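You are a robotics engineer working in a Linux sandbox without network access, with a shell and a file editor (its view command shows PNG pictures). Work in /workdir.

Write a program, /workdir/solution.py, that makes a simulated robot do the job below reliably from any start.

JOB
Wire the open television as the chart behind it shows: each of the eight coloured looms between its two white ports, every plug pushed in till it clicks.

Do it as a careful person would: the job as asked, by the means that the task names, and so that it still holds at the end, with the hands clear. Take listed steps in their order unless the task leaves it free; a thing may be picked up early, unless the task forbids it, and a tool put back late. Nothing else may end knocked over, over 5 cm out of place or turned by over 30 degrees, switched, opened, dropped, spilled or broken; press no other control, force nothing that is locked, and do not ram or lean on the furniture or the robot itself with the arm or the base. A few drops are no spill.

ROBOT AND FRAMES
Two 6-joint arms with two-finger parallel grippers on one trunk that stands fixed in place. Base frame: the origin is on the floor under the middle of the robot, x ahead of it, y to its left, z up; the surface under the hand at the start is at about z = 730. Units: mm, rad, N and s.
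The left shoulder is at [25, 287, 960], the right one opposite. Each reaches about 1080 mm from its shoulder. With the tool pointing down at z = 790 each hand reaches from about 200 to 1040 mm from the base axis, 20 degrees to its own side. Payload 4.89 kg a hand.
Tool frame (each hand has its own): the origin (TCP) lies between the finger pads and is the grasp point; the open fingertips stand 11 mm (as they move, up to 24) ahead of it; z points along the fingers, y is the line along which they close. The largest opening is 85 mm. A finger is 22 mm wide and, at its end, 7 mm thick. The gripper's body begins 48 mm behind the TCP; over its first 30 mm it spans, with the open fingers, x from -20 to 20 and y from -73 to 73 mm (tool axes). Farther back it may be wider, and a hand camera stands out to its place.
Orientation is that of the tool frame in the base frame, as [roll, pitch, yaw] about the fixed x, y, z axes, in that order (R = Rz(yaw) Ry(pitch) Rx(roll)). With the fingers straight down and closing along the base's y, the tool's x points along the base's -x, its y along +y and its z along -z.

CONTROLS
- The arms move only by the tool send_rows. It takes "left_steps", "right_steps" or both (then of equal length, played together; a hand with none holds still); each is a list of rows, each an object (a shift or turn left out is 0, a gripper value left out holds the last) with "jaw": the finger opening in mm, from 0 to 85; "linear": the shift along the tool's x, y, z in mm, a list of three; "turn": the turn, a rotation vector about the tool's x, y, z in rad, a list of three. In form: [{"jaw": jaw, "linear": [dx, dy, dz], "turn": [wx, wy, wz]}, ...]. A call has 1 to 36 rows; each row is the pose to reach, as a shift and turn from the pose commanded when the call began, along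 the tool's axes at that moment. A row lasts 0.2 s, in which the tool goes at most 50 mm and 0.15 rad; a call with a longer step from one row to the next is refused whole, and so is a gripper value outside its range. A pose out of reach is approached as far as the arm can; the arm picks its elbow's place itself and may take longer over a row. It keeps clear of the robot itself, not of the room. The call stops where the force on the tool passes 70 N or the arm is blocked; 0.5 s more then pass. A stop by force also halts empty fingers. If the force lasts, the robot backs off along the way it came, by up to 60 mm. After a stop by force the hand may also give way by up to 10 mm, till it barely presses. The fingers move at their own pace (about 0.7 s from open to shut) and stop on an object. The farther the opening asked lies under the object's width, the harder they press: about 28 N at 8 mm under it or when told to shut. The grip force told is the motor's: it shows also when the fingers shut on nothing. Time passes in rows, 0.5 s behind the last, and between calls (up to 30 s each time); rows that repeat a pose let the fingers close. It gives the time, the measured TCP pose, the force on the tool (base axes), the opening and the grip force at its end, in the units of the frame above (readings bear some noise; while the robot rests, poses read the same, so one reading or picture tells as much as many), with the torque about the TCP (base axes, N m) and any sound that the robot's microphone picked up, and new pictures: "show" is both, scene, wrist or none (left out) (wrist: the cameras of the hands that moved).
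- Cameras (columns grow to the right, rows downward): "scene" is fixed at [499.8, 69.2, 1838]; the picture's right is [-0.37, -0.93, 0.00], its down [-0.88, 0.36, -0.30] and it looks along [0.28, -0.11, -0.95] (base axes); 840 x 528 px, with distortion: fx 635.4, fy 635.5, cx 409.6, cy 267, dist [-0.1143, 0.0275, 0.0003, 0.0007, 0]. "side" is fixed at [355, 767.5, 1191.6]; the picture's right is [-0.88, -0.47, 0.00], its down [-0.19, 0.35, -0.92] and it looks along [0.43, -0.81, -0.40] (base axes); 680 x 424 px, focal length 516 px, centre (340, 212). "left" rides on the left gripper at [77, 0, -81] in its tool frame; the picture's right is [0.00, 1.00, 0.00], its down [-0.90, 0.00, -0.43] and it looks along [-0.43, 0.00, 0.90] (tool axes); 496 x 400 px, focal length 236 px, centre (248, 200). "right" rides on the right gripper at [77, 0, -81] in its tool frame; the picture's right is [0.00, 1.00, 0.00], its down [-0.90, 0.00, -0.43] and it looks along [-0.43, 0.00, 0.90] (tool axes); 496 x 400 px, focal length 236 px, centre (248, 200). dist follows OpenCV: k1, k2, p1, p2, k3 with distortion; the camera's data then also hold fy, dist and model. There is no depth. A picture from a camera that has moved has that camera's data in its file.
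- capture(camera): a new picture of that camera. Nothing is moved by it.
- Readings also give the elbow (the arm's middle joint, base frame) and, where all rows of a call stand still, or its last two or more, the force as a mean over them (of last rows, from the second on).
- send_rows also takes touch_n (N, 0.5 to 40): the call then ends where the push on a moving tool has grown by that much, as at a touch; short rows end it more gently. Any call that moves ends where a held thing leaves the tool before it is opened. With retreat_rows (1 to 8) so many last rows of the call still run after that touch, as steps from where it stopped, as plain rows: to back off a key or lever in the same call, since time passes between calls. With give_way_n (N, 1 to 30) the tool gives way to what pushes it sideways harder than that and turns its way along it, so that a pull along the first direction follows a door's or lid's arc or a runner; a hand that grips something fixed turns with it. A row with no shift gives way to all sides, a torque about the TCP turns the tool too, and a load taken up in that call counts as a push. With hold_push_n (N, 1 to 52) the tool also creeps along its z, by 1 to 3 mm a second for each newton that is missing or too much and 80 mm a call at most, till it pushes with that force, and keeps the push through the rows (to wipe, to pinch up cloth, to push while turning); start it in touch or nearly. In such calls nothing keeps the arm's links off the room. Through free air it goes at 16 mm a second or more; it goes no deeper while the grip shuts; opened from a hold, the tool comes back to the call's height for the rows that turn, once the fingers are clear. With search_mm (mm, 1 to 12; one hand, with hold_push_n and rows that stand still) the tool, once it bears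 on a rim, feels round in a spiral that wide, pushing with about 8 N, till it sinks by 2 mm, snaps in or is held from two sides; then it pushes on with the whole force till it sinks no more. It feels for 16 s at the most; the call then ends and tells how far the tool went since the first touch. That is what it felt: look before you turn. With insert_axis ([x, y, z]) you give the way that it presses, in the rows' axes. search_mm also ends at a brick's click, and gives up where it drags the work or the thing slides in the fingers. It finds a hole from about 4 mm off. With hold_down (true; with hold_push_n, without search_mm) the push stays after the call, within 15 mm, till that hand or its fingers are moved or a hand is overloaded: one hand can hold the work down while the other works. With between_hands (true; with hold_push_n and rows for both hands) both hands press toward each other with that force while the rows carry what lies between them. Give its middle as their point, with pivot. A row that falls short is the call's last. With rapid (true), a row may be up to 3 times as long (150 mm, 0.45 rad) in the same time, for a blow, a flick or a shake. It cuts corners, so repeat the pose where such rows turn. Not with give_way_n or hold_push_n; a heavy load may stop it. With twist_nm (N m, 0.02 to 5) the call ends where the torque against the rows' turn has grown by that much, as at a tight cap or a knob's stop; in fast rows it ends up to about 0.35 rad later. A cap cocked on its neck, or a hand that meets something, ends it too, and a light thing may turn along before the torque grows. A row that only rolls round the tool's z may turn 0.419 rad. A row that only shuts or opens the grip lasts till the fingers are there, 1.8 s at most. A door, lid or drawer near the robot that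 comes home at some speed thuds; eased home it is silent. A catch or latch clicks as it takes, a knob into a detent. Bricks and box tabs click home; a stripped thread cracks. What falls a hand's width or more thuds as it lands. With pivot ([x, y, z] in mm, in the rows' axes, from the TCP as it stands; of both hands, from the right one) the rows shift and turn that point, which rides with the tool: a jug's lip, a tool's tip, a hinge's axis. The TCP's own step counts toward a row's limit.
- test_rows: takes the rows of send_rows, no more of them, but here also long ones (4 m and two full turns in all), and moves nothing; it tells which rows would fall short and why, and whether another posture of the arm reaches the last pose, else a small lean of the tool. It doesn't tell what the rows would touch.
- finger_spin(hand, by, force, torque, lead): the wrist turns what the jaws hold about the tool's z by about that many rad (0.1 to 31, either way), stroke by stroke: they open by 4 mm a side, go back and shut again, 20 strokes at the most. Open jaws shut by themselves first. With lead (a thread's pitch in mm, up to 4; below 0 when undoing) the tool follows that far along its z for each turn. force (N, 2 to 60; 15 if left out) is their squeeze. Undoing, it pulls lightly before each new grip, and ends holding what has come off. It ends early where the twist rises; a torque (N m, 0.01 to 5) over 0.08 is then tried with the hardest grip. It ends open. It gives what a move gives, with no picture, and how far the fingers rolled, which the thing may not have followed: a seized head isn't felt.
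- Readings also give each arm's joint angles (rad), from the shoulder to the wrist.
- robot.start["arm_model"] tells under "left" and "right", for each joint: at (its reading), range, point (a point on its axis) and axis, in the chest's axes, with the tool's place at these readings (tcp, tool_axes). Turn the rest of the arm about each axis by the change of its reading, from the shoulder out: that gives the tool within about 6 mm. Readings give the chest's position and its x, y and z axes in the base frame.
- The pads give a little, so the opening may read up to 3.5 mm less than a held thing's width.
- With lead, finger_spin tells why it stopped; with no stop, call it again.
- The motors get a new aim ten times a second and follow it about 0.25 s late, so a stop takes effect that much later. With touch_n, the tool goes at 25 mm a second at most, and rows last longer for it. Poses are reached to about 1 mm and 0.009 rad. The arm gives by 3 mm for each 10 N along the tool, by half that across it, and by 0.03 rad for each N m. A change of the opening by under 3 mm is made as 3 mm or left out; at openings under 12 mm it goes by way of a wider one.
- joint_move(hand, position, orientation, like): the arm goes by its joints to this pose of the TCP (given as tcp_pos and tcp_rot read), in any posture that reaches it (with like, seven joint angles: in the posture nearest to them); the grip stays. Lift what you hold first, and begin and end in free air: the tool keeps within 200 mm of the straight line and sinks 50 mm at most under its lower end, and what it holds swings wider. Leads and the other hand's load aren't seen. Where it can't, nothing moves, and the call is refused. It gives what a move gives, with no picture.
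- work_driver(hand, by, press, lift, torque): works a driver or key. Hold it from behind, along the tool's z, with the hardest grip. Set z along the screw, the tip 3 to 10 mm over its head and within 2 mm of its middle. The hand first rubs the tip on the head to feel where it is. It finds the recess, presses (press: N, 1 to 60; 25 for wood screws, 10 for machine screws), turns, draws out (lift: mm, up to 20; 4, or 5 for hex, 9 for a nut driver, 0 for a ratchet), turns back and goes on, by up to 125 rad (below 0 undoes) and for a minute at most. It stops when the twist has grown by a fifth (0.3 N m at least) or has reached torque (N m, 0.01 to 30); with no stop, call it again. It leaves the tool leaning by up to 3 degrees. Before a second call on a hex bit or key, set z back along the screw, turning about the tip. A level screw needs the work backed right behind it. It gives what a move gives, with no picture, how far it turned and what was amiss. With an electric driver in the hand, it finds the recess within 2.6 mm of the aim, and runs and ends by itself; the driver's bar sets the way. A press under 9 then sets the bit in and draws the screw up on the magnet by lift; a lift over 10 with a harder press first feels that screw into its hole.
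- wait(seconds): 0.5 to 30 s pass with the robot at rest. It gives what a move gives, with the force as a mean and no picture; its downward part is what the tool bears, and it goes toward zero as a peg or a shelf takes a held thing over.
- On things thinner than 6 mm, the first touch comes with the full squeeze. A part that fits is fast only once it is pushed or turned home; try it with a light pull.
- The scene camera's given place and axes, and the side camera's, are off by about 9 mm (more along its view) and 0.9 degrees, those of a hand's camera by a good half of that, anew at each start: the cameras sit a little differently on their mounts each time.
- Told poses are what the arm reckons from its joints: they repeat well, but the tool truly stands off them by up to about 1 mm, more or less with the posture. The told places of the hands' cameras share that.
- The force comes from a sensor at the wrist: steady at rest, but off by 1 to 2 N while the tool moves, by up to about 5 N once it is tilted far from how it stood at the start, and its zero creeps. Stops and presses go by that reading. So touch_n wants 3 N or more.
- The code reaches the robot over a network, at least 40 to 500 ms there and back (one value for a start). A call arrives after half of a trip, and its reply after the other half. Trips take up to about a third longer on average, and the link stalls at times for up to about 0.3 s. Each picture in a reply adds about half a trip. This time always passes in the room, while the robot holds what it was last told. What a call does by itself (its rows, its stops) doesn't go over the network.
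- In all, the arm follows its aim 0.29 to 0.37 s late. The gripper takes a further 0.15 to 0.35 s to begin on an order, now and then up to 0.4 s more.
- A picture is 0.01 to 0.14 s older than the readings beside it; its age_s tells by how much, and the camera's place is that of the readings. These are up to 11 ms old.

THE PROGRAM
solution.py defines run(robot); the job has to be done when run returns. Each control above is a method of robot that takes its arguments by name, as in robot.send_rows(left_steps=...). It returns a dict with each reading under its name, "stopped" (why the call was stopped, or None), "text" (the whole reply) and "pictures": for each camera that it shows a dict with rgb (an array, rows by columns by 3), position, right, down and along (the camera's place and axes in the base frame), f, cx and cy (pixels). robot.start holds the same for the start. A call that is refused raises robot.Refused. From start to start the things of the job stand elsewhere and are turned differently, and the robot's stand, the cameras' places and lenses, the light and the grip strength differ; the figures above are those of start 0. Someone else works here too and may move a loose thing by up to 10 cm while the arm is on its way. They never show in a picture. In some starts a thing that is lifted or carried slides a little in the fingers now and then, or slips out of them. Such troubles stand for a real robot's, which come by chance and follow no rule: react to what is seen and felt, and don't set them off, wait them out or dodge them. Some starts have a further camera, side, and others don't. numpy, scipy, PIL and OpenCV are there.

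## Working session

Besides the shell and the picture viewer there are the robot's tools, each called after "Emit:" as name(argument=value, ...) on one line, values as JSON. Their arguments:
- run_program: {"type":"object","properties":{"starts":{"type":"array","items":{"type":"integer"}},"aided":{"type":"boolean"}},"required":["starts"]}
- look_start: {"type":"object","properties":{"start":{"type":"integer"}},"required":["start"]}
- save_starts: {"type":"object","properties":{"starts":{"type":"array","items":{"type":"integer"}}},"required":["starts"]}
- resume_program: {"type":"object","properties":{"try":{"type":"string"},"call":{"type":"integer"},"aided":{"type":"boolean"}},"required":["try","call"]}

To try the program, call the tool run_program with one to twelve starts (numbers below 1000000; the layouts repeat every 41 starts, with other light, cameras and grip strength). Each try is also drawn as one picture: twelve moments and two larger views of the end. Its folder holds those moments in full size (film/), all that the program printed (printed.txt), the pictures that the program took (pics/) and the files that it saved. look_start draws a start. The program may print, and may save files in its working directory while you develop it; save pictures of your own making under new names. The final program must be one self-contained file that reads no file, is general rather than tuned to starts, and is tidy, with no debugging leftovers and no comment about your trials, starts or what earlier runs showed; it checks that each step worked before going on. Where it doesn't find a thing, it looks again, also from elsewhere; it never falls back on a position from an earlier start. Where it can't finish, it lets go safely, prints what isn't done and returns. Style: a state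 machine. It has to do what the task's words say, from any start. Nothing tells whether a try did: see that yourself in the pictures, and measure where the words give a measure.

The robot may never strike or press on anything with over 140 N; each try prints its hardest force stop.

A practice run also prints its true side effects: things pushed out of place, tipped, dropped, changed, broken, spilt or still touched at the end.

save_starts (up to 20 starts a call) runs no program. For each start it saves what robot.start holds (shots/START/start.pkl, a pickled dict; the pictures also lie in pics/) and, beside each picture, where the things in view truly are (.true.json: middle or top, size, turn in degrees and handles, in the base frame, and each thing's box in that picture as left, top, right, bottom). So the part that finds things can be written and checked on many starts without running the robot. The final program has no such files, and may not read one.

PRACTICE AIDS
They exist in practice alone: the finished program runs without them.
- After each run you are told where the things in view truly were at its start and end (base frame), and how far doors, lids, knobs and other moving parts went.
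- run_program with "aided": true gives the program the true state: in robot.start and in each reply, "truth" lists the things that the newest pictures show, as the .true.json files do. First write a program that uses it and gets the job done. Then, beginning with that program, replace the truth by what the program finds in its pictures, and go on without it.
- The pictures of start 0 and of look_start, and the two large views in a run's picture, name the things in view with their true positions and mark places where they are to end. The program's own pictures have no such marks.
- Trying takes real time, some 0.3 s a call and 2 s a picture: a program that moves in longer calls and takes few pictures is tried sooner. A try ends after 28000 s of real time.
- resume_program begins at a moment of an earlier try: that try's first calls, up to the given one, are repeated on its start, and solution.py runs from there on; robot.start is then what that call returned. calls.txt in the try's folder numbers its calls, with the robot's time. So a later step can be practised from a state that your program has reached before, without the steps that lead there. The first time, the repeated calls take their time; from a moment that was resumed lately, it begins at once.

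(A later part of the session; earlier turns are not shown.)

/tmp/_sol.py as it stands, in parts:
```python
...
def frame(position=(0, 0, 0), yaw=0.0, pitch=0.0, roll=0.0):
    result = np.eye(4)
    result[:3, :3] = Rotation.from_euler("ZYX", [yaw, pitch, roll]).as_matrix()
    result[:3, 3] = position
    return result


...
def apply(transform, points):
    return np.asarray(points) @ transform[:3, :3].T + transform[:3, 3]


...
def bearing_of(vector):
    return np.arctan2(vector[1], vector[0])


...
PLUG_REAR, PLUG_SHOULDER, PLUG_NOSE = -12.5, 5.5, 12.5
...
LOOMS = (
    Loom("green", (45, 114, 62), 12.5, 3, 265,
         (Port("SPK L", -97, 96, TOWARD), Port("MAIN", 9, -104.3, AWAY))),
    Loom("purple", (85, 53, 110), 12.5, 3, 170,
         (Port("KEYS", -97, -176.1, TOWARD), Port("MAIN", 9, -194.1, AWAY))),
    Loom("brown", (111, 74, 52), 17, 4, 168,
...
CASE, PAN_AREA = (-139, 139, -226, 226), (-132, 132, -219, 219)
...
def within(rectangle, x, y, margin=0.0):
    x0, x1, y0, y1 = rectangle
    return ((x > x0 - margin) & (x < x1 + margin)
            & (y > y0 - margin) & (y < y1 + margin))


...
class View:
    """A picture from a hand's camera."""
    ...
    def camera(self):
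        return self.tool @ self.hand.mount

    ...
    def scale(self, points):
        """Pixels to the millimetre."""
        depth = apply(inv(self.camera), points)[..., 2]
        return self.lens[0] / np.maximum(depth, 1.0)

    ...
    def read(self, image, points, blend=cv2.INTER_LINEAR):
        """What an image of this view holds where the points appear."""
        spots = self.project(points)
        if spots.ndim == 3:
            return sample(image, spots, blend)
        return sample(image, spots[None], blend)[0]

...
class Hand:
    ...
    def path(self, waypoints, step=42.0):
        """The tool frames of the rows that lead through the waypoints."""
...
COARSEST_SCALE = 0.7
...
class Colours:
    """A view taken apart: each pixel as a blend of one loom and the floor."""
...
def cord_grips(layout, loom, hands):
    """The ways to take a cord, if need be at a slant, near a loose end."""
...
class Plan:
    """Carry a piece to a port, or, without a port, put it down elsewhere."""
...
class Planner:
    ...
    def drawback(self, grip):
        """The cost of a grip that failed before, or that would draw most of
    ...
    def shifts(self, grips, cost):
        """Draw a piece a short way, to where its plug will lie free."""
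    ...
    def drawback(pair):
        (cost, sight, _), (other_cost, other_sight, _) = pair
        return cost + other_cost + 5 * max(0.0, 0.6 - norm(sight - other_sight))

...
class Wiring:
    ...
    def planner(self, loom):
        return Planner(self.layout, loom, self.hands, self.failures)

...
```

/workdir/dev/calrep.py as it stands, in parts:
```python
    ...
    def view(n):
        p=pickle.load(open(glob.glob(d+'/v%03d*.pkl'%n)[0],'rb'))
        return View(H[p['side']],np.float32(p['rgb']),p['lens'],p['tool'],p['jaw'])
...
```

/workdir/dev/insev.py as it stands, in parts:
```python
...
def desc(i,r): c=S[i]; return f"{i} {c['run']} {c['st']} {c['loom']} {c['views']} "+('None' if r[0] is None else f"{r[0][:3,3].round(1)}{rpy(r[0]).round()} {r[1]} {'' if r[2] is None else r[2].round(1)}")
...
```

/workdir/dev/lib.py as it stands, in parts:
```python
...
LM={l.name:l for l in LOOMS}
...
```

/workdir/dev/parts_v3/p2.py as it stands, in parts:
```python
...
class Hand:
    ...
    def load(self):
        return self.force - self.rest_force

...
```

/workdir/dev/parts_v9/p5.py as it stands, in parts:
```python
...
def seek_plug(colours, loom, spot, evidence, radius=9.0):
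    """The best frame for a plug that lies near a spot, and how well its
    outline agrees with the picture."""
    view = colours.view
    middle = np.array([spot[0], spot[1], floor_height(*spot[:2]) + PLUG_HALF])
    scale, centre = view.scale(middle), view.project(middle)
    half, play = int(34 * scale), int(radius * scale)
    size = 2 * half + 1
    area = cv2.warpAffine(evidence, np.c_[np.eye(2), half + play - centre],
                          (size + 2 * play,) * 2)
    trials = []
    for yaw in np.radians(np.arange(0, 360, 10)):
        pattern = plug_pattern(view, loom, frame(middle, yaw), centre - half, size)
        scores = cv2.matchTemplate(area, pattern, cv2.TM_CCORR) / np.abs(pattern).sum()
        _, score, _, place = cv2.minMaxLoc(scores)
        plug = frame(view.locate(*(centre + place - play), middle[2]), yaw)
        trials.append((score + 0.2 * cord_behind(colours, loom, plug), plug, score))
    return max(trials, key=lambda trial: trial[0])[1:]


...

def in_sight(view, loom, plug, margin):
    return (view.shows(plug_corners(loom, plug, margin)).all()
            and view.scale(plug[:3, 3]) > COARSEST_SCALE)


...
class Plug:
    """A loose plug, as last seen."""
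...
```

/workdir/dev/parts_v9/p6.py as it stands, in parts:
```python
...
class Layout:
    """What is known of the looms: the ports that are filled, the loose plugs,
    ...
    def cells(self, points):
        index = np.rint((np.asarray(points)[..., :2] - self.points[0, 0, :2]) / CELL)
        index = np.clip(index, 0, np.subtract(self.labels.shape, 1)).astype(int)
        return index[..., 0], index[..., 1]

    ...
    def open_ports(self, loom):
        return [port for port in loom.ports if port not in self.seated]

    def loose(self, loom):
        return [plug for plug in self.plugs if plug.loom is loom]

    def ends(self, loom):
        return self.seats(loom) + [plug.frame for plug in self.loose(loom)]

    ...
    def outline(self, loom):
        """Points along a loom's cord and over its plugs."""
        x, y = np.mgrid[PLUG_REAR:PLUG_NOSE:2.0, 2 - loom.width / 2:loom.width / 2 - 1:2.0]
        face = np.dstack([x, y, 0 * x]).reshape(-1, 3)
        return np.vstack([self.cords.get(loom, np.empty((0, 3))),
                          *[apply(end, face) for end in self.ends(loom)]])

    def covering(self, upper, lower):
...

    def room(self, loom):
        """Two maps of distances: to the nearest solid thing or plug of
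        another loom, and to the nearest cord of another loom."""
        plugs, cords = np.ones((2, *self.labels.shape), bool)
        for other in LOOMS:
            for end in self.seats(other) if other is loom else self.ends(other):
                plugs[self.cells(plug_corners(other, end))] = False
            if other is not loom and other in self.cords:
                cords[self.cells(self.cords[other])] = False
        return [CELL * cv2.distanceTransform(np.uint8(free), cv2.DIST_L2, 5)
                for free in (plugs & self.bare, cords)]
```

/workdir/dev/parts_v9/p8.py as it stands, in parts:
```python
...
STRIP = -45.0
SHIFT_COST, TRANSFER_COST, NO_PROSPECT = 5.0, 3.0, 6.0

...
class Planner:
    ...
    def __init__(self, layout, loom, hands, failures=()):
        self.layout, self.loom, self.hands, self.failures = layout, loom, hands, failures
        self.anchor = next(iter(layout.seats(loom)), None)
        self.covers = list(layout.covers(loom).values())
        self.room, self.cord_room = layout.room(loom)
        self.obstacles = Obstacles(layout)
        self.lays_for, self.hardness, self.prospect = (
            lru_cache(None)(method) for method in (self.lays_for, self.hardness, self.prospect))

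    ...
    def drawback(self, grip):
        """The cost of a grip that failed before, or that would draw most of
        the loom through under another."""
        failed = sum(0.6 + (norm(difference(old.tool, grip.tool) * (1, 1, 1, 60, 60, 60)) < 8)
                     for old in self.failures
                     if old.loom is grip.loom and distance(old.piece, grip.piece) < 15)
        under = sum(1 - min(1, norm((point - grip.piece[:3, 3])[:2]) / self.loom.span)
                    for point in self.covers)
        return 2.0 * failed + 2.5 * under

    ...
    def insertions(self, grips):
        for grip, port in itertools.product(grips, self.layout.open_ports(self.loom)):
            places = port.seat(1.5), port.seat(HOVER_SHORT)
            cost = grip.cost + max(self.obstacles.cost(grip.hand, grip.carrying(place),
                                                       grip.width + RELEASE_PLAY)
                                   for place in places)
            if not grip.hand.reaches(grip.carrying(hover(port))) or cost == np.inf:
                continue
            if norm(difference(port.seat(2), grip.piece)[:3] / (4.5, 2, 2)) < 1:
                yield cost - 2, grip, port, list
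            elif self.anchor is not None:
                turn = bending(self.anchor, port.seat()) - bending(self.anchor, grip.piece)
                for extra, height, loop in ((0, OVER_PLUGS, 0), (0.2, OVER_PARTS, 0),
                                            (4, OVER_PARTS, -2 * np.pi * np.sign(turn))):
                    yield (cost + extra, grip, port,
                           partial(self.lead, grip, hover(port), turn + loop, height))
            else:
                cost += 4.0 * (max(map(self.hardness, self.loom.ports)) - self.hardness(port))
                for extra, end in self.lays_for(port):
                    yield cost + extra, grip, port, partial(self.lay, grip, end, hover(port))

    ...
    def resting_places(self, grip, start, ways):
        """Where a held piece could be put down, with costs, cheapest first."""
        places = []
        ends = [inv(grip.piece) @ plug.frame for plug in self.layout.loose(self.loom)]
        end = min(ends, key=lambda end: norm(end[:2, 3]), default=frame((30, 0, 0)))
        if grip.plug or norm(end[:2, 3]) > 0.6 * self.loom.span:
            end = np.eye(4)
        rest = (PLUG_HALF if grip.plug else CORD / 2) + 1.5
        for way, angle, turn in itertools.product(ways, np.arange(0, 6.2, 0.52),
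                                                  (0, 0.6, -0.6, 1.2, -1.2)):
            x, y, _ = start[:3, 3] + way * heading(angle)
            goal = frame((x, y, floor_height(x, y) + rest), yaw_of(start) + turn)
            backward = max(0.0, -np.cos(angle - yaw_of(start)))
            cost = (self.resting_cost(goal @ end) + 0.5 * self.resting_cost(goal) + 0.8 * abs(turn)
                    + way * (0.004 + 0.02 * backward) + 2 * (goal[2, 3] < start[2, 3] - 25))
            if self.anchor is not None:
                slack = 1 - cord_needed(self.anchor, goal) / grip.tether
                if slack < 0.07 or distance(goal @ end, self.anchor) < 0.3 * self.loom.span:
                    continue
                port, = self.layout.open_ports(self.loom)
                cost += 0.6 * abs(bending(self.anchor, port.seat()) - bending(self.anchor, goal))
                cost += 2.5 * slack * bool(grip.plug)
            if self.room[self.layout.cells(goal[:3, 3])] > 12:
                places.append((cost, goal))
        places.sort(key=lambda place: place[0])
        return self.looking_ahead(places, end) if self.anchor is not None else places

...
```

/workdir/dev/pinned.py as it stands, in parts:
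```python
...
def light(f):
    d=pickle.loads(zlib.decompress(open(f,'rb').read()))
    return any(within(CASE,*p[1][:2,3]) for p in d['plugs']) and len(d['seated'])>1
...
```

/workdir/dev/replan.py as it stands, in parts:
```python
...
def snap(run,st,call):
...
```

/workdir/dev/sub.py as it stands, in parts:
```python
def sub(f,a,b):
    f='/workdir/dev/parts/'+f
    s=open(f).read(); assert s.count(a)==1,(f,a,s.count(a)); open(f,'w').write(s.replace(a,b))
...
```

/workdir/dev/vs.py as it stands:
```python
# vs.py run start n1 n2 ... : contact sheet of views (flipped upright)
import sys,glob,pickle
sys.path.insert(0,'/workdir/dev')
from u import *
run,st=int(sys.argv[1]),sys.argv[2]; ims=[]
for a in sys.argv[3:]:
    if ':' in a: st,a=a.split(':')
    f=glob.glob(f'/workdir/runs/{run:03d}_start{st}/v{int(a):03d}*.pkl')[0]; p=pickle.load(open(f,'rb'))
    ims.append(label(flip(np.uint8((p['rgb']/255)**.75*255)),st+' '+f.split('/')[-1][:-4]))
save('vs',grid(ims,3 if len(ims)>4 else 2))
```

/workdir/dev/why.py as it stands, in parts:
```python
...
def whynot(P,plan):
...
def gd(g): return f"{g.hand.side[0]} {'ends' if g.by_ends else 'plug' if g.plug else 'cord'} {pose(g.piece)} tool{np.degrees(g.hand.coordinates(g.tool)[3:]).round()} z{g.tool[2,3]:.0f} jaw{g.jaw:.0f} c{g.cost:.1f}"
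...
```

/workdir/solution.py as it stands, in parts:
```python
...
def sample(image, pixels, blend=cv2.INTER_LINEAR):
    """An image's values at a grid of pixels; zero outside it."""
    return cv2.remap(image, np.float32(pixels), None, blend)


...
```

```bash
cd /workdir/dev; python - <<'E'
from sub import *
sub('p5.py','''def in_sight(view, loom, plug, margin):''','''def plug_face(loom, plug):
    """A grid of points over a plug."""
    x, y = np.mgrid[PLUG_REAR:PLUG_NOSE:2.0, 2 - loom.width / 2:loom.width / 2 - 1:2.0]
    return apply(plug, np.dstack([x, y, 0 * x]).reshape(-1, 3))


def in_sight(view, loom, plug, margin):''')
sub('p5.py','    trials = []\n','    guesses = []\n')
sub('p5.py','        trials.append(','        guesses.append(')
sub('p5.py','max(trials, key=lambda trial: trial[0])[1:]','max(guesses, key=lambda guess: guess[0])[1:]')
sub('p6.py','''        x, y = np.mgrid[PLUG_REAR:PLUG_NOSE:2.0, 2 - loom.width / 2:loom.width / 2 - 1:2.0]
        face = np.dstack([x, y, 0 * x]).reshape(-1, 3)
        return np.vstack([self.cords.get(loom, np.empty((0, 3))),
                          *[apply(end, face) for end in self.ends(loom)]])
''','''        return np.vstack([self.cords.get(loom, np.empty((0, 3))),
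                          *[plug_face(loom, end) for end in self.ends(loom)]])
''')
sub('p6.py','''    def room(self, loom):''','''    def pinning(self, plug):
        """The point at which a wired loom lies on a loose plug, if one does."""
        face = plug_face(plug.loom, plug.frame)
        wired = [index for index, loom in enumerate(LOOMS) if not self.open_ports(loom)]
        covered = np.isin(self.labels[self.cells(face)], wired)
        return face[covered].mean(axis=0) if covered.sum() > 7 else None

    def room(self, loom):''')
E
cat > pinned2.py <<'E'
from replan import *
from pinned import light
import os,re
def count(L,plug):
    face=plug_face(plug.loom,plug.frame); wired=[i for i,l in enumerate(LOOMS) if not L.open_ports(l)]
    return int(np.isin(L.labels[L.cells(face)],wired).sum())
n=0
for d in sorted(glob.glob('/workdir/runs/0*_start*')):
    run=int(os.path.basename(d)[:3]); st=int(d.split('start')[1])
    if run not in map(int,sys.argv[1:]): continue
    log=open(d+'/log.txt').read()
    for f in sorted(glob.glob(d+'/s*_PLAN.pk')):
        if not light(f): continue
        c=int(os.path.basename(f)[1:5]); D=pickle.loads(zlib.decompress(open(f,'rb').read())); k=D['n']['view']
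        m=re.search(r'\[%d \d+s\] +plan (\w+) . plug \[([^\]]*)\]'%c,log)
        fs=[d+'/v%03d_INSPECT.pkl'%i for i in (k+1,k+2)]
        if not m or not all(map(os.path.exists,fs)): continue
        xy=np.array(m[2].split(),float)
        if not within(CASE,*xy[:2]): continue
        Layout.trace_cords=lambda s:None
        w=snap(run,st,c); L=w.layout; loom=LM[m[1]]
        p=min(L.loose(loom),key=lambda p:norm(p.frame[:2,3]-xy[:2])); a=count(L,p)
        pics=[]
        for g in fs:
            v=pickle.load(open(g,'rb')); pics.append(Colours(View(w.hands[v['side']=='right'],np.float32(v['rgb']),v['lens'],v['tool'],v['jaw'])))
        for col in sorted(pics,key=lambda col:col.view.camera[2,2]):
            floor,labels=(col.view.read(np.int16(im),L.points,cv2.INTER_NEAREST) for im in (col.floor,col.labels))
            seen=(floor==L.floor)&(col.view.scale(L.points)>COARSEST_SCALE); L.labels[seen]=labels[seen]
        mm=re.search(r"measured \('\[([^\]]*)\]\[([^\]]*)\]",log[m.end():m.end()+900]); b=-1
        if mm:
            b=count(L,Plug(loom,frame(np.array(mm[1].split(),float),*np.radians(np.array(mm[2].split(),float))),1))
        n+=1
        if max(a,b)>3:
            nxt=[x for x in re.findall(r'!! (\d+):(\S+)',log) if c<int(x[0])<c+20]
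            print(run,st,c,'v',k+1,loom.name,xy[:2].round(),a,b,nxt[:1],flush=True)
print('cases',n)
E
(timeout 570 python pinned2.py 32 30 > /tmp/a.txt 2>&1 &) ; timeout 570 python pinned2.py 31 26 > /tmp/b.txt 2>&1; sleep 20; cat /tmp/a.txt /tmp/b.txt | cut -c1-150 | head -70
```

```text
30 105 375 v 106 orange [-31.  86.] 8 11 []
30 111 249 v 73 yellow [44. -7.] 4 0 []
30 115 422 v 113 orange [-32.  85.] 11 10 []
30 164 281 v 84 red [-16. -38.] 0 4 []
30 164 325 v 96 orange [-36.  81.] 8 7 []
30 83 385 v 112 orange [-35.  81.] 10 9 []
30 84 370 v 110 orange [-36.  80.] 2 11 [('388', 'INSERT>ALIGN(orange)')]
30 87 402 v 114 orange [-36.  81.] 8 7 []
30 89 370 v 105 orange [-34.  83.] 11 5 []
30 91 364 v 101 red [-65.  82.] 17 0 [('373', 'GRASP>TURN_OVER(red)')]
30 91 522 v 152 red [ 14. -50.] 0 18 [('526', 'INSPECT>SURVEY(red)')]
30 91 532 v 157 red [ 13. -45.] 0 10 [('537', 'INSPECT>SURVEY(red)')]
30 91 567 v 169 orange [-30.  86.] 13 2 []
30 91 629 v 186 blue [ 46. -10.] 5 0 [('633', 'INSPECT>PLAN(blue)')]
30 91 709 v 212 blue [ 54. -38.] 2 39 [('713', 'INSPECT>SURVEY(blue)')]
30 91 715 v 215 blue [ 54. -37.] 2 23 [('728', 'ALIGN>PUT_DOWN(blue)')]
30 91 734 v 220 blue [ 54. -33.] 19 -1 [('738', 'INSPECT>SURVEY(blue)')]
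30 91 740 v 223 blue [ 54. -33.] 13 4 [('744', 'INSPECT>SURVEY(blue)')]
30 91 746 v 226 blue [ 54. -33.] 9 2 [('758', 'ALIGN>PUT_DOWN(blue)')]
30 91 778 v 238 orange [ 70. -48.] 1 4 [('782', 'INSPECT>PLAN(orange)')]
30 91 795 v 243 orange [ 90. -36.] 12 0 [('799', 'INSPECT>PLAN(orange)')]
30 91 805 v 248 orange [ 90. -36.] 9 0 [('809', 'INSPECT>PLAN(orange)')]
30 91 868 v 272 blue [30. 15.] 15 0 [('881', 'ALIGN>PUT_DOWN(blue)')]
30 91 917 v 285 orange [115.  13.] 8 0 [('921', 'INSPECT>PLAN(orange)')]
30 91 933 v 290 orange [114.  13.] 11 3 [('937', 'INSPECT>PLAN(orange)')]
30 91 968 v 300 orange [ 92. -30.] 13 9 [('972', 'INSPECT>PLAN(orange)')]
30 91 972 v 302 orange [ 87. -30.] 9 2 [('980', 'GRASP>TURN_OVER(orange)')]
30 91 988 v 307 orange [ 93. -27.] 13 6 [('992', 'INSPECT>PLAN(orange)')]
30 91 992 v 309 orange [ 90. -27.] 6 2 [('1000', 'GRASP>TURN_OVER(orange)')]
30 91 1004 v 312 orange [ 97. -24.] 14 5 [('1008', 'INSPECT>PLAN(orange)')]
30 93 427 v 123 orange [-35.  81.] 6 6 []
30 96 293 v 83 orange [-36.  80.] 8 11 []
30 96 424 v 119 red [-25.  47.] 18 7 [('434', 'shift(red)')]
30 96 439 v 123 red [-38. -32.] 6 0 []
30 97 426 v 117 orange [-36.  82.] 6 11 []
32 166 368 v 110 orange [-36.  81.] 8 7 []
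32 168 337 v 98 orange [-35.  82.] 4 2 []
32 179 247 v 74 pink [-40. -93.] 0 4 []
32 179 427 v 122 orange [-37.  80.] 14 12 []
32 180 359 v 107 brown [-31.  79.] 0 10 []
32 185 332 v 97 orange [-39.  81.] 9 13 []
32 189 371 v 107 orange [-35.  81.] 9 11 []
32 192 344 v 99 orange [-37.  81.] 17 19 []
32 195 363 v 103 orange [-36.  80.] 9 1 []
32 197 256 v 75 brown [-35.  33.] 2 4 [('266', 'CARRY>PUT_DOWN(brown)')]
32 197 272 v 79 brown [-14.  56.] 23 12 [('282', 'CARRY>PUT_DOWN(brown)')]
32 197 288 v 83 brown [-13.  59.] 22 0 [('299', 'CARRY>PUT_DOWN(brown)')]
32 197 348 v 102 brown [-17.  60.] 0 20 [('360', 'CARRY>PUT_DOWN(brown)')]
32 197 366 v 106 brown [-40.  56.] 13 2 [('376', 'CARRY>PUT_DOWN(brown)')]
32 197 382 v 110 brown [-42.  56.] 17 18 []
32 197 480 v 135 orange [-29.  88.] 3 4 []
32 197 524 v 147 blue [-58. 100.] 0 10 []
32 199 358 v 106 orange [-38.  81.] 8 12 []
32 202 430 v 120 orange [-36.  80.] 10 2 []
32 203 195 v 60 pink [ 87. -10.] 2 7 []
32 203 355 v 104 orange [-37.  81.] 9 7 []
cases 222
26 44 342 v 100 orange [-35.  81.] 7 4 [('360', 'INSERT>ALIGN(orange)')]
26 45 318 v 97 pink [90. -2.] 9 9 []
26 45 361 v 109 orange [-35.  82.] 7 2 []
26 47 424 v 117 orange [-37.  80.] 8 1 []
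26 49 280 v 83 red [-37. 120.] 8 0 []
26 49 345 v 100 orange [-36.  79.] 5 6 []
26 51 333 v 99 yellow [ 62. -14.] 24 1 [('350', 'INSERT>ALIGN(yellow)')]
26 54 332 v 97 orange [-37.  81.] 9 4 []
26 58 349 v 100 orange [-37.  80.] 5 11 []
26 59 325 v 96 red [-40.  -5.] 5 2 []
26 59 369 v 108 orange [-37.  80.] 3 9 []
26 60 326 v 96 orange [-38.  79.] 14 8 []
26 61 402 v 117 orange [-38.  82.] 11 4 []
```

```bash
cd /workdir/dev; python - <<'E'
from sub import *
sub('p6.py','''    def pinning(self, plug):
        """The point at which a wired loom lies on a loose plug, if one does."""
        face = plug_face(plug.loom, plug.frame)
        wired = [index for index, loom in enumerate(LOOMS) if not self.open_ports(loom)]
        covered = np.isin(self.labels[self.cells(face)], wired)
        return face[covered].mean(axis=0) if covered.sum() > 7 else None
''','''    def traps(self, loom):
        """The loose plugs on which a wired loom seems to lie, and where."""
        points = {}
        wired = [index for index, other in enumerate(LOOMS) if not self.open_ports(other)]
        for plug in self.loose(loom):
            face = plug_face(loom, plug.frame)
            covered = np.isin(self.labels[self.cells(face)], wired)
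            if covered.sum() > 10:
                points[plug] = face[covered].mean(axis=0)
        return points
''')
sub('p8.py','SHIFT_COST, TRANSFER_COST, NO_PROSPECT = 5.0, 3.0, 6.0','SHIFT_COST, TRANSFER_COST, NO_PROSPECT, TRAPPED_COST = 5.0, 3.0, 6.0, 10.0')
sub('p8.py','''        self.room, self.cord_room = layout.room(loom)
''','''        self.traps = layout.traps(loom) if any(old.loom is loom for old in failures) else {}
        self.room, self.cord_room = layout.room(loom)
''')
sub('p8.py','''        """The cost of a grip that failed before, or that would draw most of
        the loom through under another."""''','''        """The cost of a grip that failed before, that would draw most of the
        loom through under another, or that would lift a wired loom with it."""''')
sub('p8.py','return 2.0 * failed + 2.5 * under','return 2.0 * failed + 2.5 * under + TRAPPED_COST * (grip.plug in self.traps)')
sub('p8.py','''            if self.anchor is not None:
                slack = 1 -''','''            for point in () if grip.plug else self.traps.values():
                cost += 5 * (1 + np.cos(angle - bearing_of(point - start[:3, 3])))
            if self.anchor is not None:
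                slack = 1 -''')
sub('p8.py','''        """Where a held piece could be put down, with costs, cheapest first."""''','''        """Where a held piece could be put down, with costs, cheapest first.
        A trapped plug is drawn straight out from under what lies on it."""''')
E
for c in 272 288 366; do python replan.py 32 197 $c | head -1; done; python replan.py 30 91 330 | head -2; ls /workdir/runs/032_start197/s02[6-9]* /workdir/runs/032_start197/s036*; sed -n '268,276p' /workdir/runs/032_start197/calls.txt | cut -c1-120
```

```text
brown l plug [-13.5  56.5 765. ][-59.  -0.   0.] tool[-59.   0.   0.] jaw30 b0.47 gc10.5 -> POWER lay-59 c10.5 1.4s
brown l cord [-42.4 127.  762. ][-97.   0.   0.] tool[-97.  -0.   0.] jaw13 b0.00 gc0.9 -> [-72. 145. -97.] lay-97 c10.9 1.1s
brown l plug [-39.9  56.4 765. ][-75.  -0.   0.] tool[-75.   0.   0.] jaw30 b0.47 gc10.5 -> POWER lay-75 c10.5 1.0s
red l cord [-69.1  -3.5 762. ][109.   0.   0.] tool[109.  -0.   0.] jaw13 b0.00 gc0.3 -> [-24.  74. 109.] lay109 c8.3 0.8s
orange r plug [ -56.  -334.9  735. ][164.  -0.   0.] tool[-16.  -0.  -0.] jaw30 b0.70 gc0.0 -> MAIN lay-50 c2.4 0.3s
/workdir/runs/032_start197/s0270_SURVEY.pk
/workdir/runs/032_start197/s0272_PLAN.pk
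/workdir/runs/032_start197/s0286_SURVEY.pk
/workdir/runs/032_start197/s0288_PLAN.pk
/workdir/runs/032_start197/s0364_SURVEY.pk
/workdir/runs/032_start197/s0366_PLAN.pk
268 626.6 s send_rows
269 628.6 s send_rows
270 629.7 s send_rows
271 631.5 s send_rows
272 631.6 s capture
273 635.0 s send_rows
274 635.1 s capture
275 637.3 s send_rows
276 637.4 s capture
```

```bash
cd /workdir/dev; cat > t21.py <<'E'
from why import *
for c in (272,288,366):
    w=snap(32,197,c); loom=LM['brown']; P=w.planner(loom); print(c,[v.round() for v in P.traps.values()], 'anchor',P.anchor[:2,3], len(w.layout.cords[loom]))
    C=list(cord_grips(w.layout,loom,w.hands))
    for g in C: g.cost+=P.drawback(g)
    for cost,g,_,legs in sorted(P.shifts(C,5),key=lambda o:o[0])[:4]:
        pl=Plan(g,legs(),None,cost); print('  ',desc(pl),whynot(P,pl),round(g.tether))
    for g in sorted(C,key=lambda g:g.cost)[:6]: print('      ',gd(g))
E
python t21.py
```

```text
272 [array([-16.,  57., 765.])] anchor [-91.5 187.1] 92
   brown l cord [-44.2 124.  762. ][-96.   0.   0.] tool[-96.  -0.   0.] jaw13 b0.00 gc0.9 -> [-61. 155. -96.] lay-96 c10.9 OK 76
   brown l cord [-44.2 124.  762. ][-96.   0.   0.] tool[84. -0.  0.] jaw13 b0.00 gc0.9 -> [-61. 155. -96.] lay-96 c10.9 OK 76
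   brown r cord [-44.2 124.  762. ][-96.   0.   0.] tool[-96.  -0.   0.] jaw13 b0.00 gc0.9 -> [-61. 155. -96.] lay-96 c10.9 OK 76
   brown r cord [-44.2 124.  762. ][-96.   0.   0.] tool[84. -0.  0.] jaw13 b0.00 gc0.9 -> [-61. 155. -96.] lay-96 c10.9 OK 76
       l cord [-44.2 124.  762. ][-96.   0.   0.] tool[-96.  -0.   0.] z784 jaw13 c0.9
       l cord [-44.2 124.  762. ][-96.   0.   0.] tool[84. -0.  0.] z784 jaw13 c0.9
       r cord [-44.2 124.  762. ][-96.   0.   0.] tool[-96.  -0.   0.] z784 jaw13 c0.9
       r cord [-44.2 124.  762. ][-96.   0.   0.] tool[84. -0.  0.] z784 jaw13 c0.9
       l cord [-42.1 136.  762. ][-97.   0.   0.] tool[-97.  -0.   0.] z784 jaw13 c1.0
       l cord [-42.1 136.  762. ][-97.   0.   0.] tool[83. -0.  0.] z784 jaw13 c1.0
288 [array([-15.,  59., 765.])] anchor [-91.5 187.1] 91
   brown l cord [-42.4 127.  762. ][-97.   0.   0.] tool[-97.  -0.   0.] jaw13 b0.00 gc0.9 -> [-72. 145. -97.] lay-97 c10.9 OK 75
   brown l cord [-42.4 127.  762. ][-97.   0.   0.] tool[83. -0.  0.] jaw13 b0.00 gc0.9 -> [-72. 145. -97.] lay-97 c10.9 OK 75
   brown r cord [-42.4 127.  762. ][-97.   0.   0.] tool[-97.  -0.   0.] jaw13 b0.00 gc0.9 -> [-72. 145. -97.] lay-97 c10.9 OK 75
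   brown r cord [-42.4 127.  762. ][-97.   0.   0.] tool[83. -0.  0.] jaw13 b0.00 gc0.9 -> [-72. 145. -97.] lay-97 c10.9 OK 75
       l cord [-42.4 127.  762. ][-97.   0.   0.] tool[-97.  -0.   0.] z784 jaw13 c0.9
       l cord [-42.4 127.  762. ][-97.   0.   0.] tool[83. -0.  0.] z784 jaw13 c0.9
       r cord [-42.4 127.  762. ][-97.   0.   0.] tool[-97.  -0.   0.] z784 jaw13 c0.9
       r cord [-42.4 127.  762. ][-97.   0.   0.] tool[83. -0.  0.] z784 jaw13 c0.9
       l cord [-40.3 139.  762. ][-98.   0.   0.] tool[-98.  -0.   0.] z784 jaw13 c1.0
       l cord [-40.3 139.  762. ][-98.   0.   0.] tool[82. -0.  0.] z784 jaw13 c1.0
366 [array([-38.,  47., 765.])] anchor [-91.5 187.1] 95
   brown l cord [-52.  125.5 762. ][-111.    0.    0.] tool[-111.   -0.    0.] jaw13 b0.00 gc0.9 -> [ -51.  185. -111.] lay-111 c10.7 OK 82
   brown l cord [-52.  125.5 762. ][-111.    0.    0.] tool[69. -0.  0.] jaw13 b0.00 gc0.9 -> [ -51.  185. -111.] lay-111 c10.7 OK 82
   brown r cord [-52.  125.5 762. ][-111.    0.    0.] tool[-111.   -0.    0.] jaw13 b0.00 gc0.9 -> [ -51.  185. -111.] lay-111 c10.7 OK 82
   brown r cord [-52.  125.5 762. ][-111.    0.    0.] tool[69. -0.  0.] jaw13 b0.00 gc0.9 -> [ -51.  185. -111.] lay-111 c10.7 OK 82
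       l cord [-52.  125.5 762. ][-111.    0.    0.] tool[-111.   -0.    0.] z784 jaw13 c0.9
       l cord [-52.  125.5 762. ][-111.    0.    0.] tool[69. -0.  0.] z784 jaw13 c0.9
       r cord [-52.  125.5 762. ][-111.    0.    0.] tool[-111.   -0.    0.] z784 jaw13 c0.9
       r cord [-52.  125.5 762. ][-111.    0.    0.] tool[69. -0.  0.] z784 jaw13 c0.9
       l cord [-46.9 137.5 762. ][-115.    0.    0.] tool[-115.   -0.    0.] z784 jaw13 c1.0
       l cord [-46.9 137.5 762. ][-115.    0.    0.] tool[65. -0.  0.] z784 jaw13 c1.0
```

```bash
cd /workdir/dev; python - <<'E'
from sub import *
sub('p8.py','5.0, 3.0, 6.0, 10.0','5.0, 3.0, 6.0, 12.0')
E
./mk.sh "RESUME='/workdir/runs/032_start197/s0272_PLAN.pk'; STOP = lambda w, state: _N['t']>1100 or (state is State.PLAN and not w.layout.open_ports(LOOMS[2]))"; tail -2 ../solution.py
```

```text
    log('END', s); print(s[:900])
RESUME='/workdir/runs/032_start197/s0272_PLAN.pk'; STOP = lambda w, state: _N['t']>1100 or (state is State.PLAN and not w.layout.open_ports(LOOMS[2]))
```

Emit:
resume_program(try="032_start197", call=272, aided=true)

```text
start 197: the program ran to its end; ended at 784 s after 76 calls; force stops 0; side effects: none; picture: runs/033_start197/film.png
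truly, at the start (base frame, mm): red loom middle [855.0, 224.0, 734.0]; red plug middle [762.0, 207.0, 735.0], turned 99.0 degrees; red plug middle [947.0, 240.0, 735.0], turned -81.0 degrees; orange loom middle [913.0, -476.0, 732.0]; orange plug middle [826.0, -440.0, 735.0], turned 68.0 degrees; orange plug middle [1000.0, -511.0, 735.0], turned -112.0 degrees; pink loom middle [721.0, 258.0, 737.0]; pink plug middle [635.0, 222.0, 735.0], turned 112.0 degrees; pink plug middle [808.0, 294.0, 735.0], turned -67.0 degrees; brown loom middle [797.0, 410.0, 732.0]; brown plug middle [723.0, 451.0, 735.0], turned 61.0 degrees; brown plug middle [871.0, 369.0, 735.0], turned -119.0 degrees; blue loom middle [851.0, -363.0, 732.0]; blue plug middle [769.0, -317.0, 735.0], turned 61.0 degrees; blue plug middle [933.0, -409.0, 735.0], turned -119.0 degrees; green loom middle [868.0, 229.0, 732.0]
truly, at the end (base frame, mm): red loom middle [905.0, -54.0, 767.0]; red plug middle [891.0, 14.0, 773.0], turned 0.0 degrees; red plug middle [891.0, -134.0, 773.0], turned 180.0 degrees; orange loom middle [913.0, -476.0, 732.0]; orange plug middle [826.0, -440.0, 735.0], turned 68.0 degrees; orange plug middle [1000.0, -511.0, 735.0], turned -112.0 degrees; pink loom middle [774.0, -29.0, 769.0]; pink plug middle [809.0, 14.0, 773.0], turned 0.0 degrees; pink plug middle [693.0, -25.0, 773.0], turned 90.0 degrees; brown loom middle [738.0, 110.0, 773.0]; brown plug middle [787.0, 85.0, 774.0], turned -89.0 degrees; brown plug middle [693.0, 122.0, 773.0], turned 91.0 degrees; blue loom middle [851.0, -363.0, 732.0]; blue plug middle [769.0, -317.0, 735.0], turned 61.0 degrees; blue plug middle [933.0, -409.0, 735.0], turned -119.0 degrees; green loom middle [751.0, -55.0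, 774.0]
seated 10 sim 783s real 165s cpu 23s 281:shift(brown) 289:INSPECT>PLAN(brown) 297:GRASP>SURVEY(brown) 303:INSPECT>PLAN(brown) 312:shift(brown) 325:shift(brown)
```

```bash
cd /workdir/dev; grep -E 'plan |measured|!!|FORCE|force|pop|snap|view' ../runs/033_start197/log.txt | cut -c1-170 | head -60
```

```text
[272 632s]     plan brown l cord [-44.2 124.  762. ][-96.1   0.    0. ] tool[-96.  -0.   0.] jaw13 b0.00 gc0.9 -> [-61. 155. -96.] lay-96 c10.9
[274 637s]     view 79 l [-54.  53. 833.]
[276 639s]     view 80 l [-45. 146. 823.]
[276 639s]     plan brown l cord [-44.5 112.  762. ][-88.7   0.    0. ] tool[-89.  -0.   0.] jaw13 b0.00 gc0.7 -> [-62. 143. -89.] lay-89 c8.6
[281 652s] !! 281:shift(brown)
[285 658s]     view 81 l [ -1.  -1. 889.]
[285 658s]     plan brown l plug [-39.9  68.1 765. ][-70.3   0.   -0. ] tool[-70.  -0.  -0.] jaw30 b0.47 gc0.5 -> POWER lay-70 c0.5
[287 663s]     view 82 l [-18.  -0. 836.]
[289 664s]     view 83 l [-50.  87. 825.]
[289 664s]     measured ('[-39.7  68.2 765.7][-68.    6.1   2.4]', 1.39, 'TRUE d[ 0.  -0.6  0.3] yaw-69.0 tilt84')
[289 664s] !! 289:INSPECT>PLAN(brown)
[289 664s]     plan brown l cord [-61. 124. 762.][-88.5   0.    0. ] tool[-89.  -0.   0.] jaw13 b0.00 gc0.7 -> [-78. 155. -54.] lay-89 c11.2
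[291 674s]     view 84 l [-62.  52. 833.]
[293 675s]     view 85 l [-65. 146. 823.]
[293 675s]     plan brown l cord [-54.2  98.5 762. ][-58.2   0.    0. ] tool[-58. -17.   0.] jaw13 b0.00 gc1.6 -> [-54. 133. -58.] lay-58 c11.0
[296 682s]     l 2 touch4 [-55.8 101.4 790.1] [-58.1 -17.3   0.1] F [-1.  -0.5  2.2] jaw 13.2  the force on the tool changed by as much as was as
[297 683s] !! 297:GRASP>SURVEY(brown)
[299 686s]     view 86 l [ -0.  -1. 890.]
[299 686s]     plan brown l plug [-39.3  67.8 765. ][-71.4   0.    0. ] tool[-71.  -0.   0.] jaw30 b0.47 gc0.5 -> POWER lay-71 c0.5
[301 690s]     view 87 l [-19.  -0. 836.]
[303 692s]     view 88 l [-48.  87. 825.]
[303 692s]     measured ('[-39.   68.1 765.8][-70.3   3.3  -0.1]', 1.5, 'TRUE d[ 0.3 -0.4 -0.8] yaw-70.0 tilt86')
[303 692s] !! 303:INSPECT>PLAN(brown)
[303 692s]     plan brown l cord [-58.4 113.5 762. ][-72.1   0.    0. ] tool[-72.  -0.   0.] jaw13 b0.00 gc0.6 -> [-75. 144. -38.] lay-72 c10.8
[305 696s]     view 89 l [-39.  45. 833.]
[307 698s]     view 90 l [-68. 133. 822.]
[307 698s]     plan brown l cord [-58.7 136.  762. ][-107.9    0.     0. ] tool[-108.   -0.    0.] jaw13 b0.00 gc0.9 -> [ -58.  171. -108.] lay-108 c11.6
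[312 711s] !! 312:shift(brown)
[316 718s]     view 91 l [  0.  -0. 889.]
[316 718s]     plan brown l cord [-41.8 121.  762. ][-63.3   0.    0. ] tool[-63.  -0.   0.] jaw13 b0.00 gc0.3 -> [-41. 156. -63.] lay-63 c11.1
[318 722s]     view 92 l [-12.  56. 833.]
[320 724s]     view 93 l [-54. 139. 822.]
[320 724s]     plan brown l cord [-47.3 122.5 762. ][-62.7   0.    0. ] tool[-63.  -0.   0.] jaw13 b0.00 gc0.3 -> [-47. 157. -63.] lay-63 c11.3
[325 736s] !! 325:shift(brown)
[329 742s]     view 94 l [ -0.  -0. 890.]
[329 742s]     plan brown l plug [-30.6 106.2 765. ][-72.1   0.    0. ] tool[-72.  -0.   0.] jaw30 b0.47 gc0.5 -> POWER lay-72 c0.5
[331 746s]     view 95 l [-11.  38. 836.]
[333 748s]     view 96 l [-40. 126. 825.]
[333 748s]     measured ('[-30.9 104.8 767.2][-65.2  15.6   7.1]', 1.76, 'TRUE d[ 0.2 -1.1 -0.2] yaw-67.0 tilt74')
[333 748s]     plan brown l plug [-30.9 104.8 767.2][-65.2  15.6   0. ] tool[-65. -16.   0.] jaw30 b0.54 gc0.7 -> POWER lay-65 c0.7
[338 757s]     view 97 l [-32. 108. 790.]
[340 762s]     view 98 l [-18. 150. 809.]
[343 769s]     l 28 touch22 [-11.6 149.9 795. ] [ 0.8 -0.5 -0.9] F [-1.5 -0.3 -0.3] jaw 17.3  the force on the tool changed by as much as was as
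[344 778s]     l 3 hold_22 searc2.5 [ -5.2 150.4 795.3] [ 1.  -1.  -1.6] F [-1.6  1.   0.1] jaw 17.3 snap it sank and bears again, or is held from two sides touch: [6.5, 
[348 783s]     view 99 l [ -1.   1. 889.]
```

```bash
cd /workdir/dev; python vs.py 33 197 81 83 91 94 96 99
```

```text
(no output)
```

View /workdir/v/vs.png

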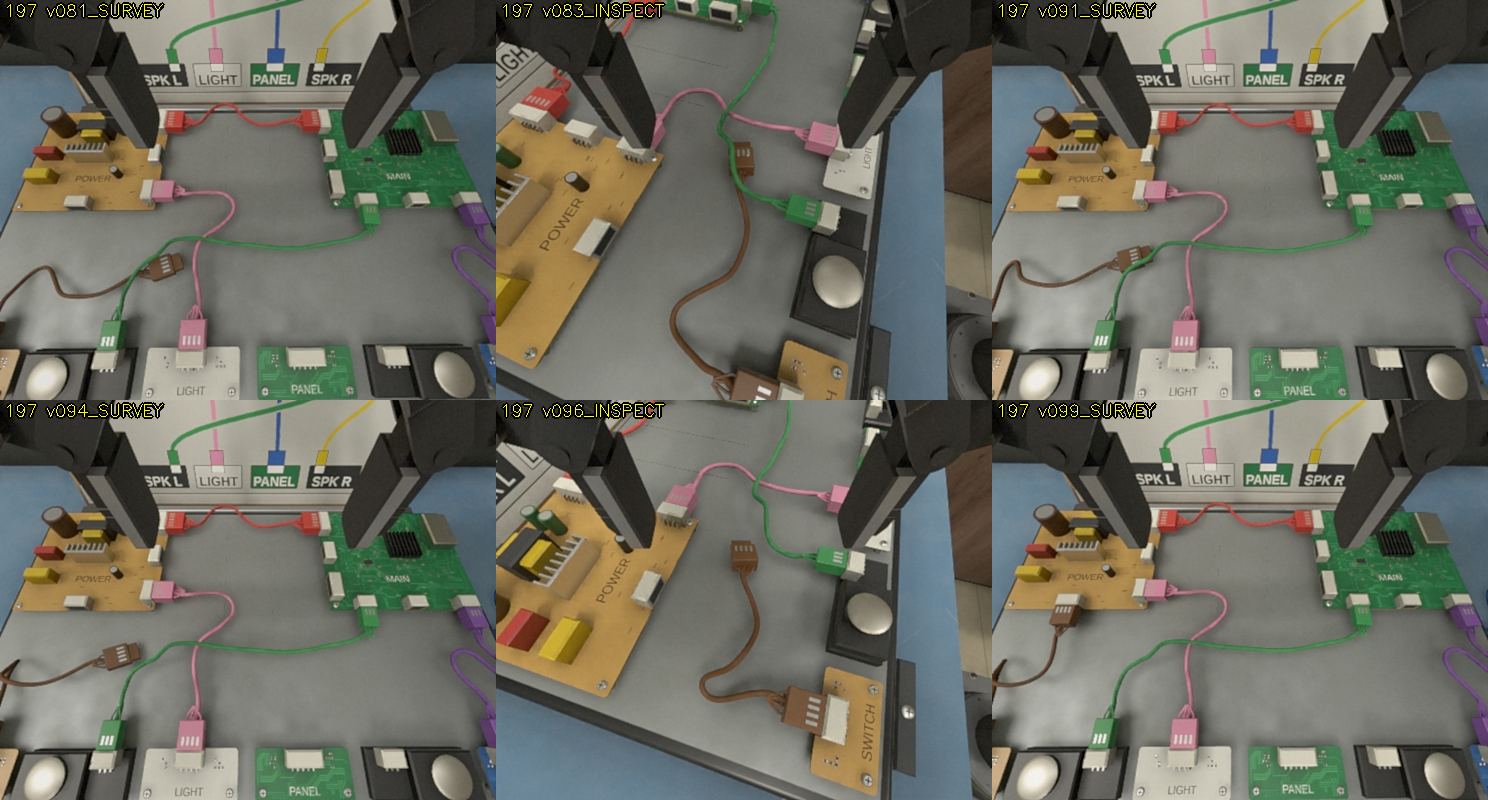

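```bash
cd /workdir; cp -r dev/parts dev/parts_v10; cat dev/parts/p?.py > solution.py; python -c "
import ast,random
s=open('solution.py').read(); ast.parse(s); print(s.count('\n'),max(map(len,s.split('\n'))))
r=random.sample(range(1000,1000000),11); print(r,[x%41 for x in r])"; md5sum solution.py
```

```text
2306 100
[844992, 680457, 869553, 25595, 769269, 387331, 846669, 614853, 24984, 972761, 621163] [23, 21, 25, 11, 27, 4, 19, 17, 15, 36, 13]
080041c0b3680e44197faa188e3a17e9  solution.py
```

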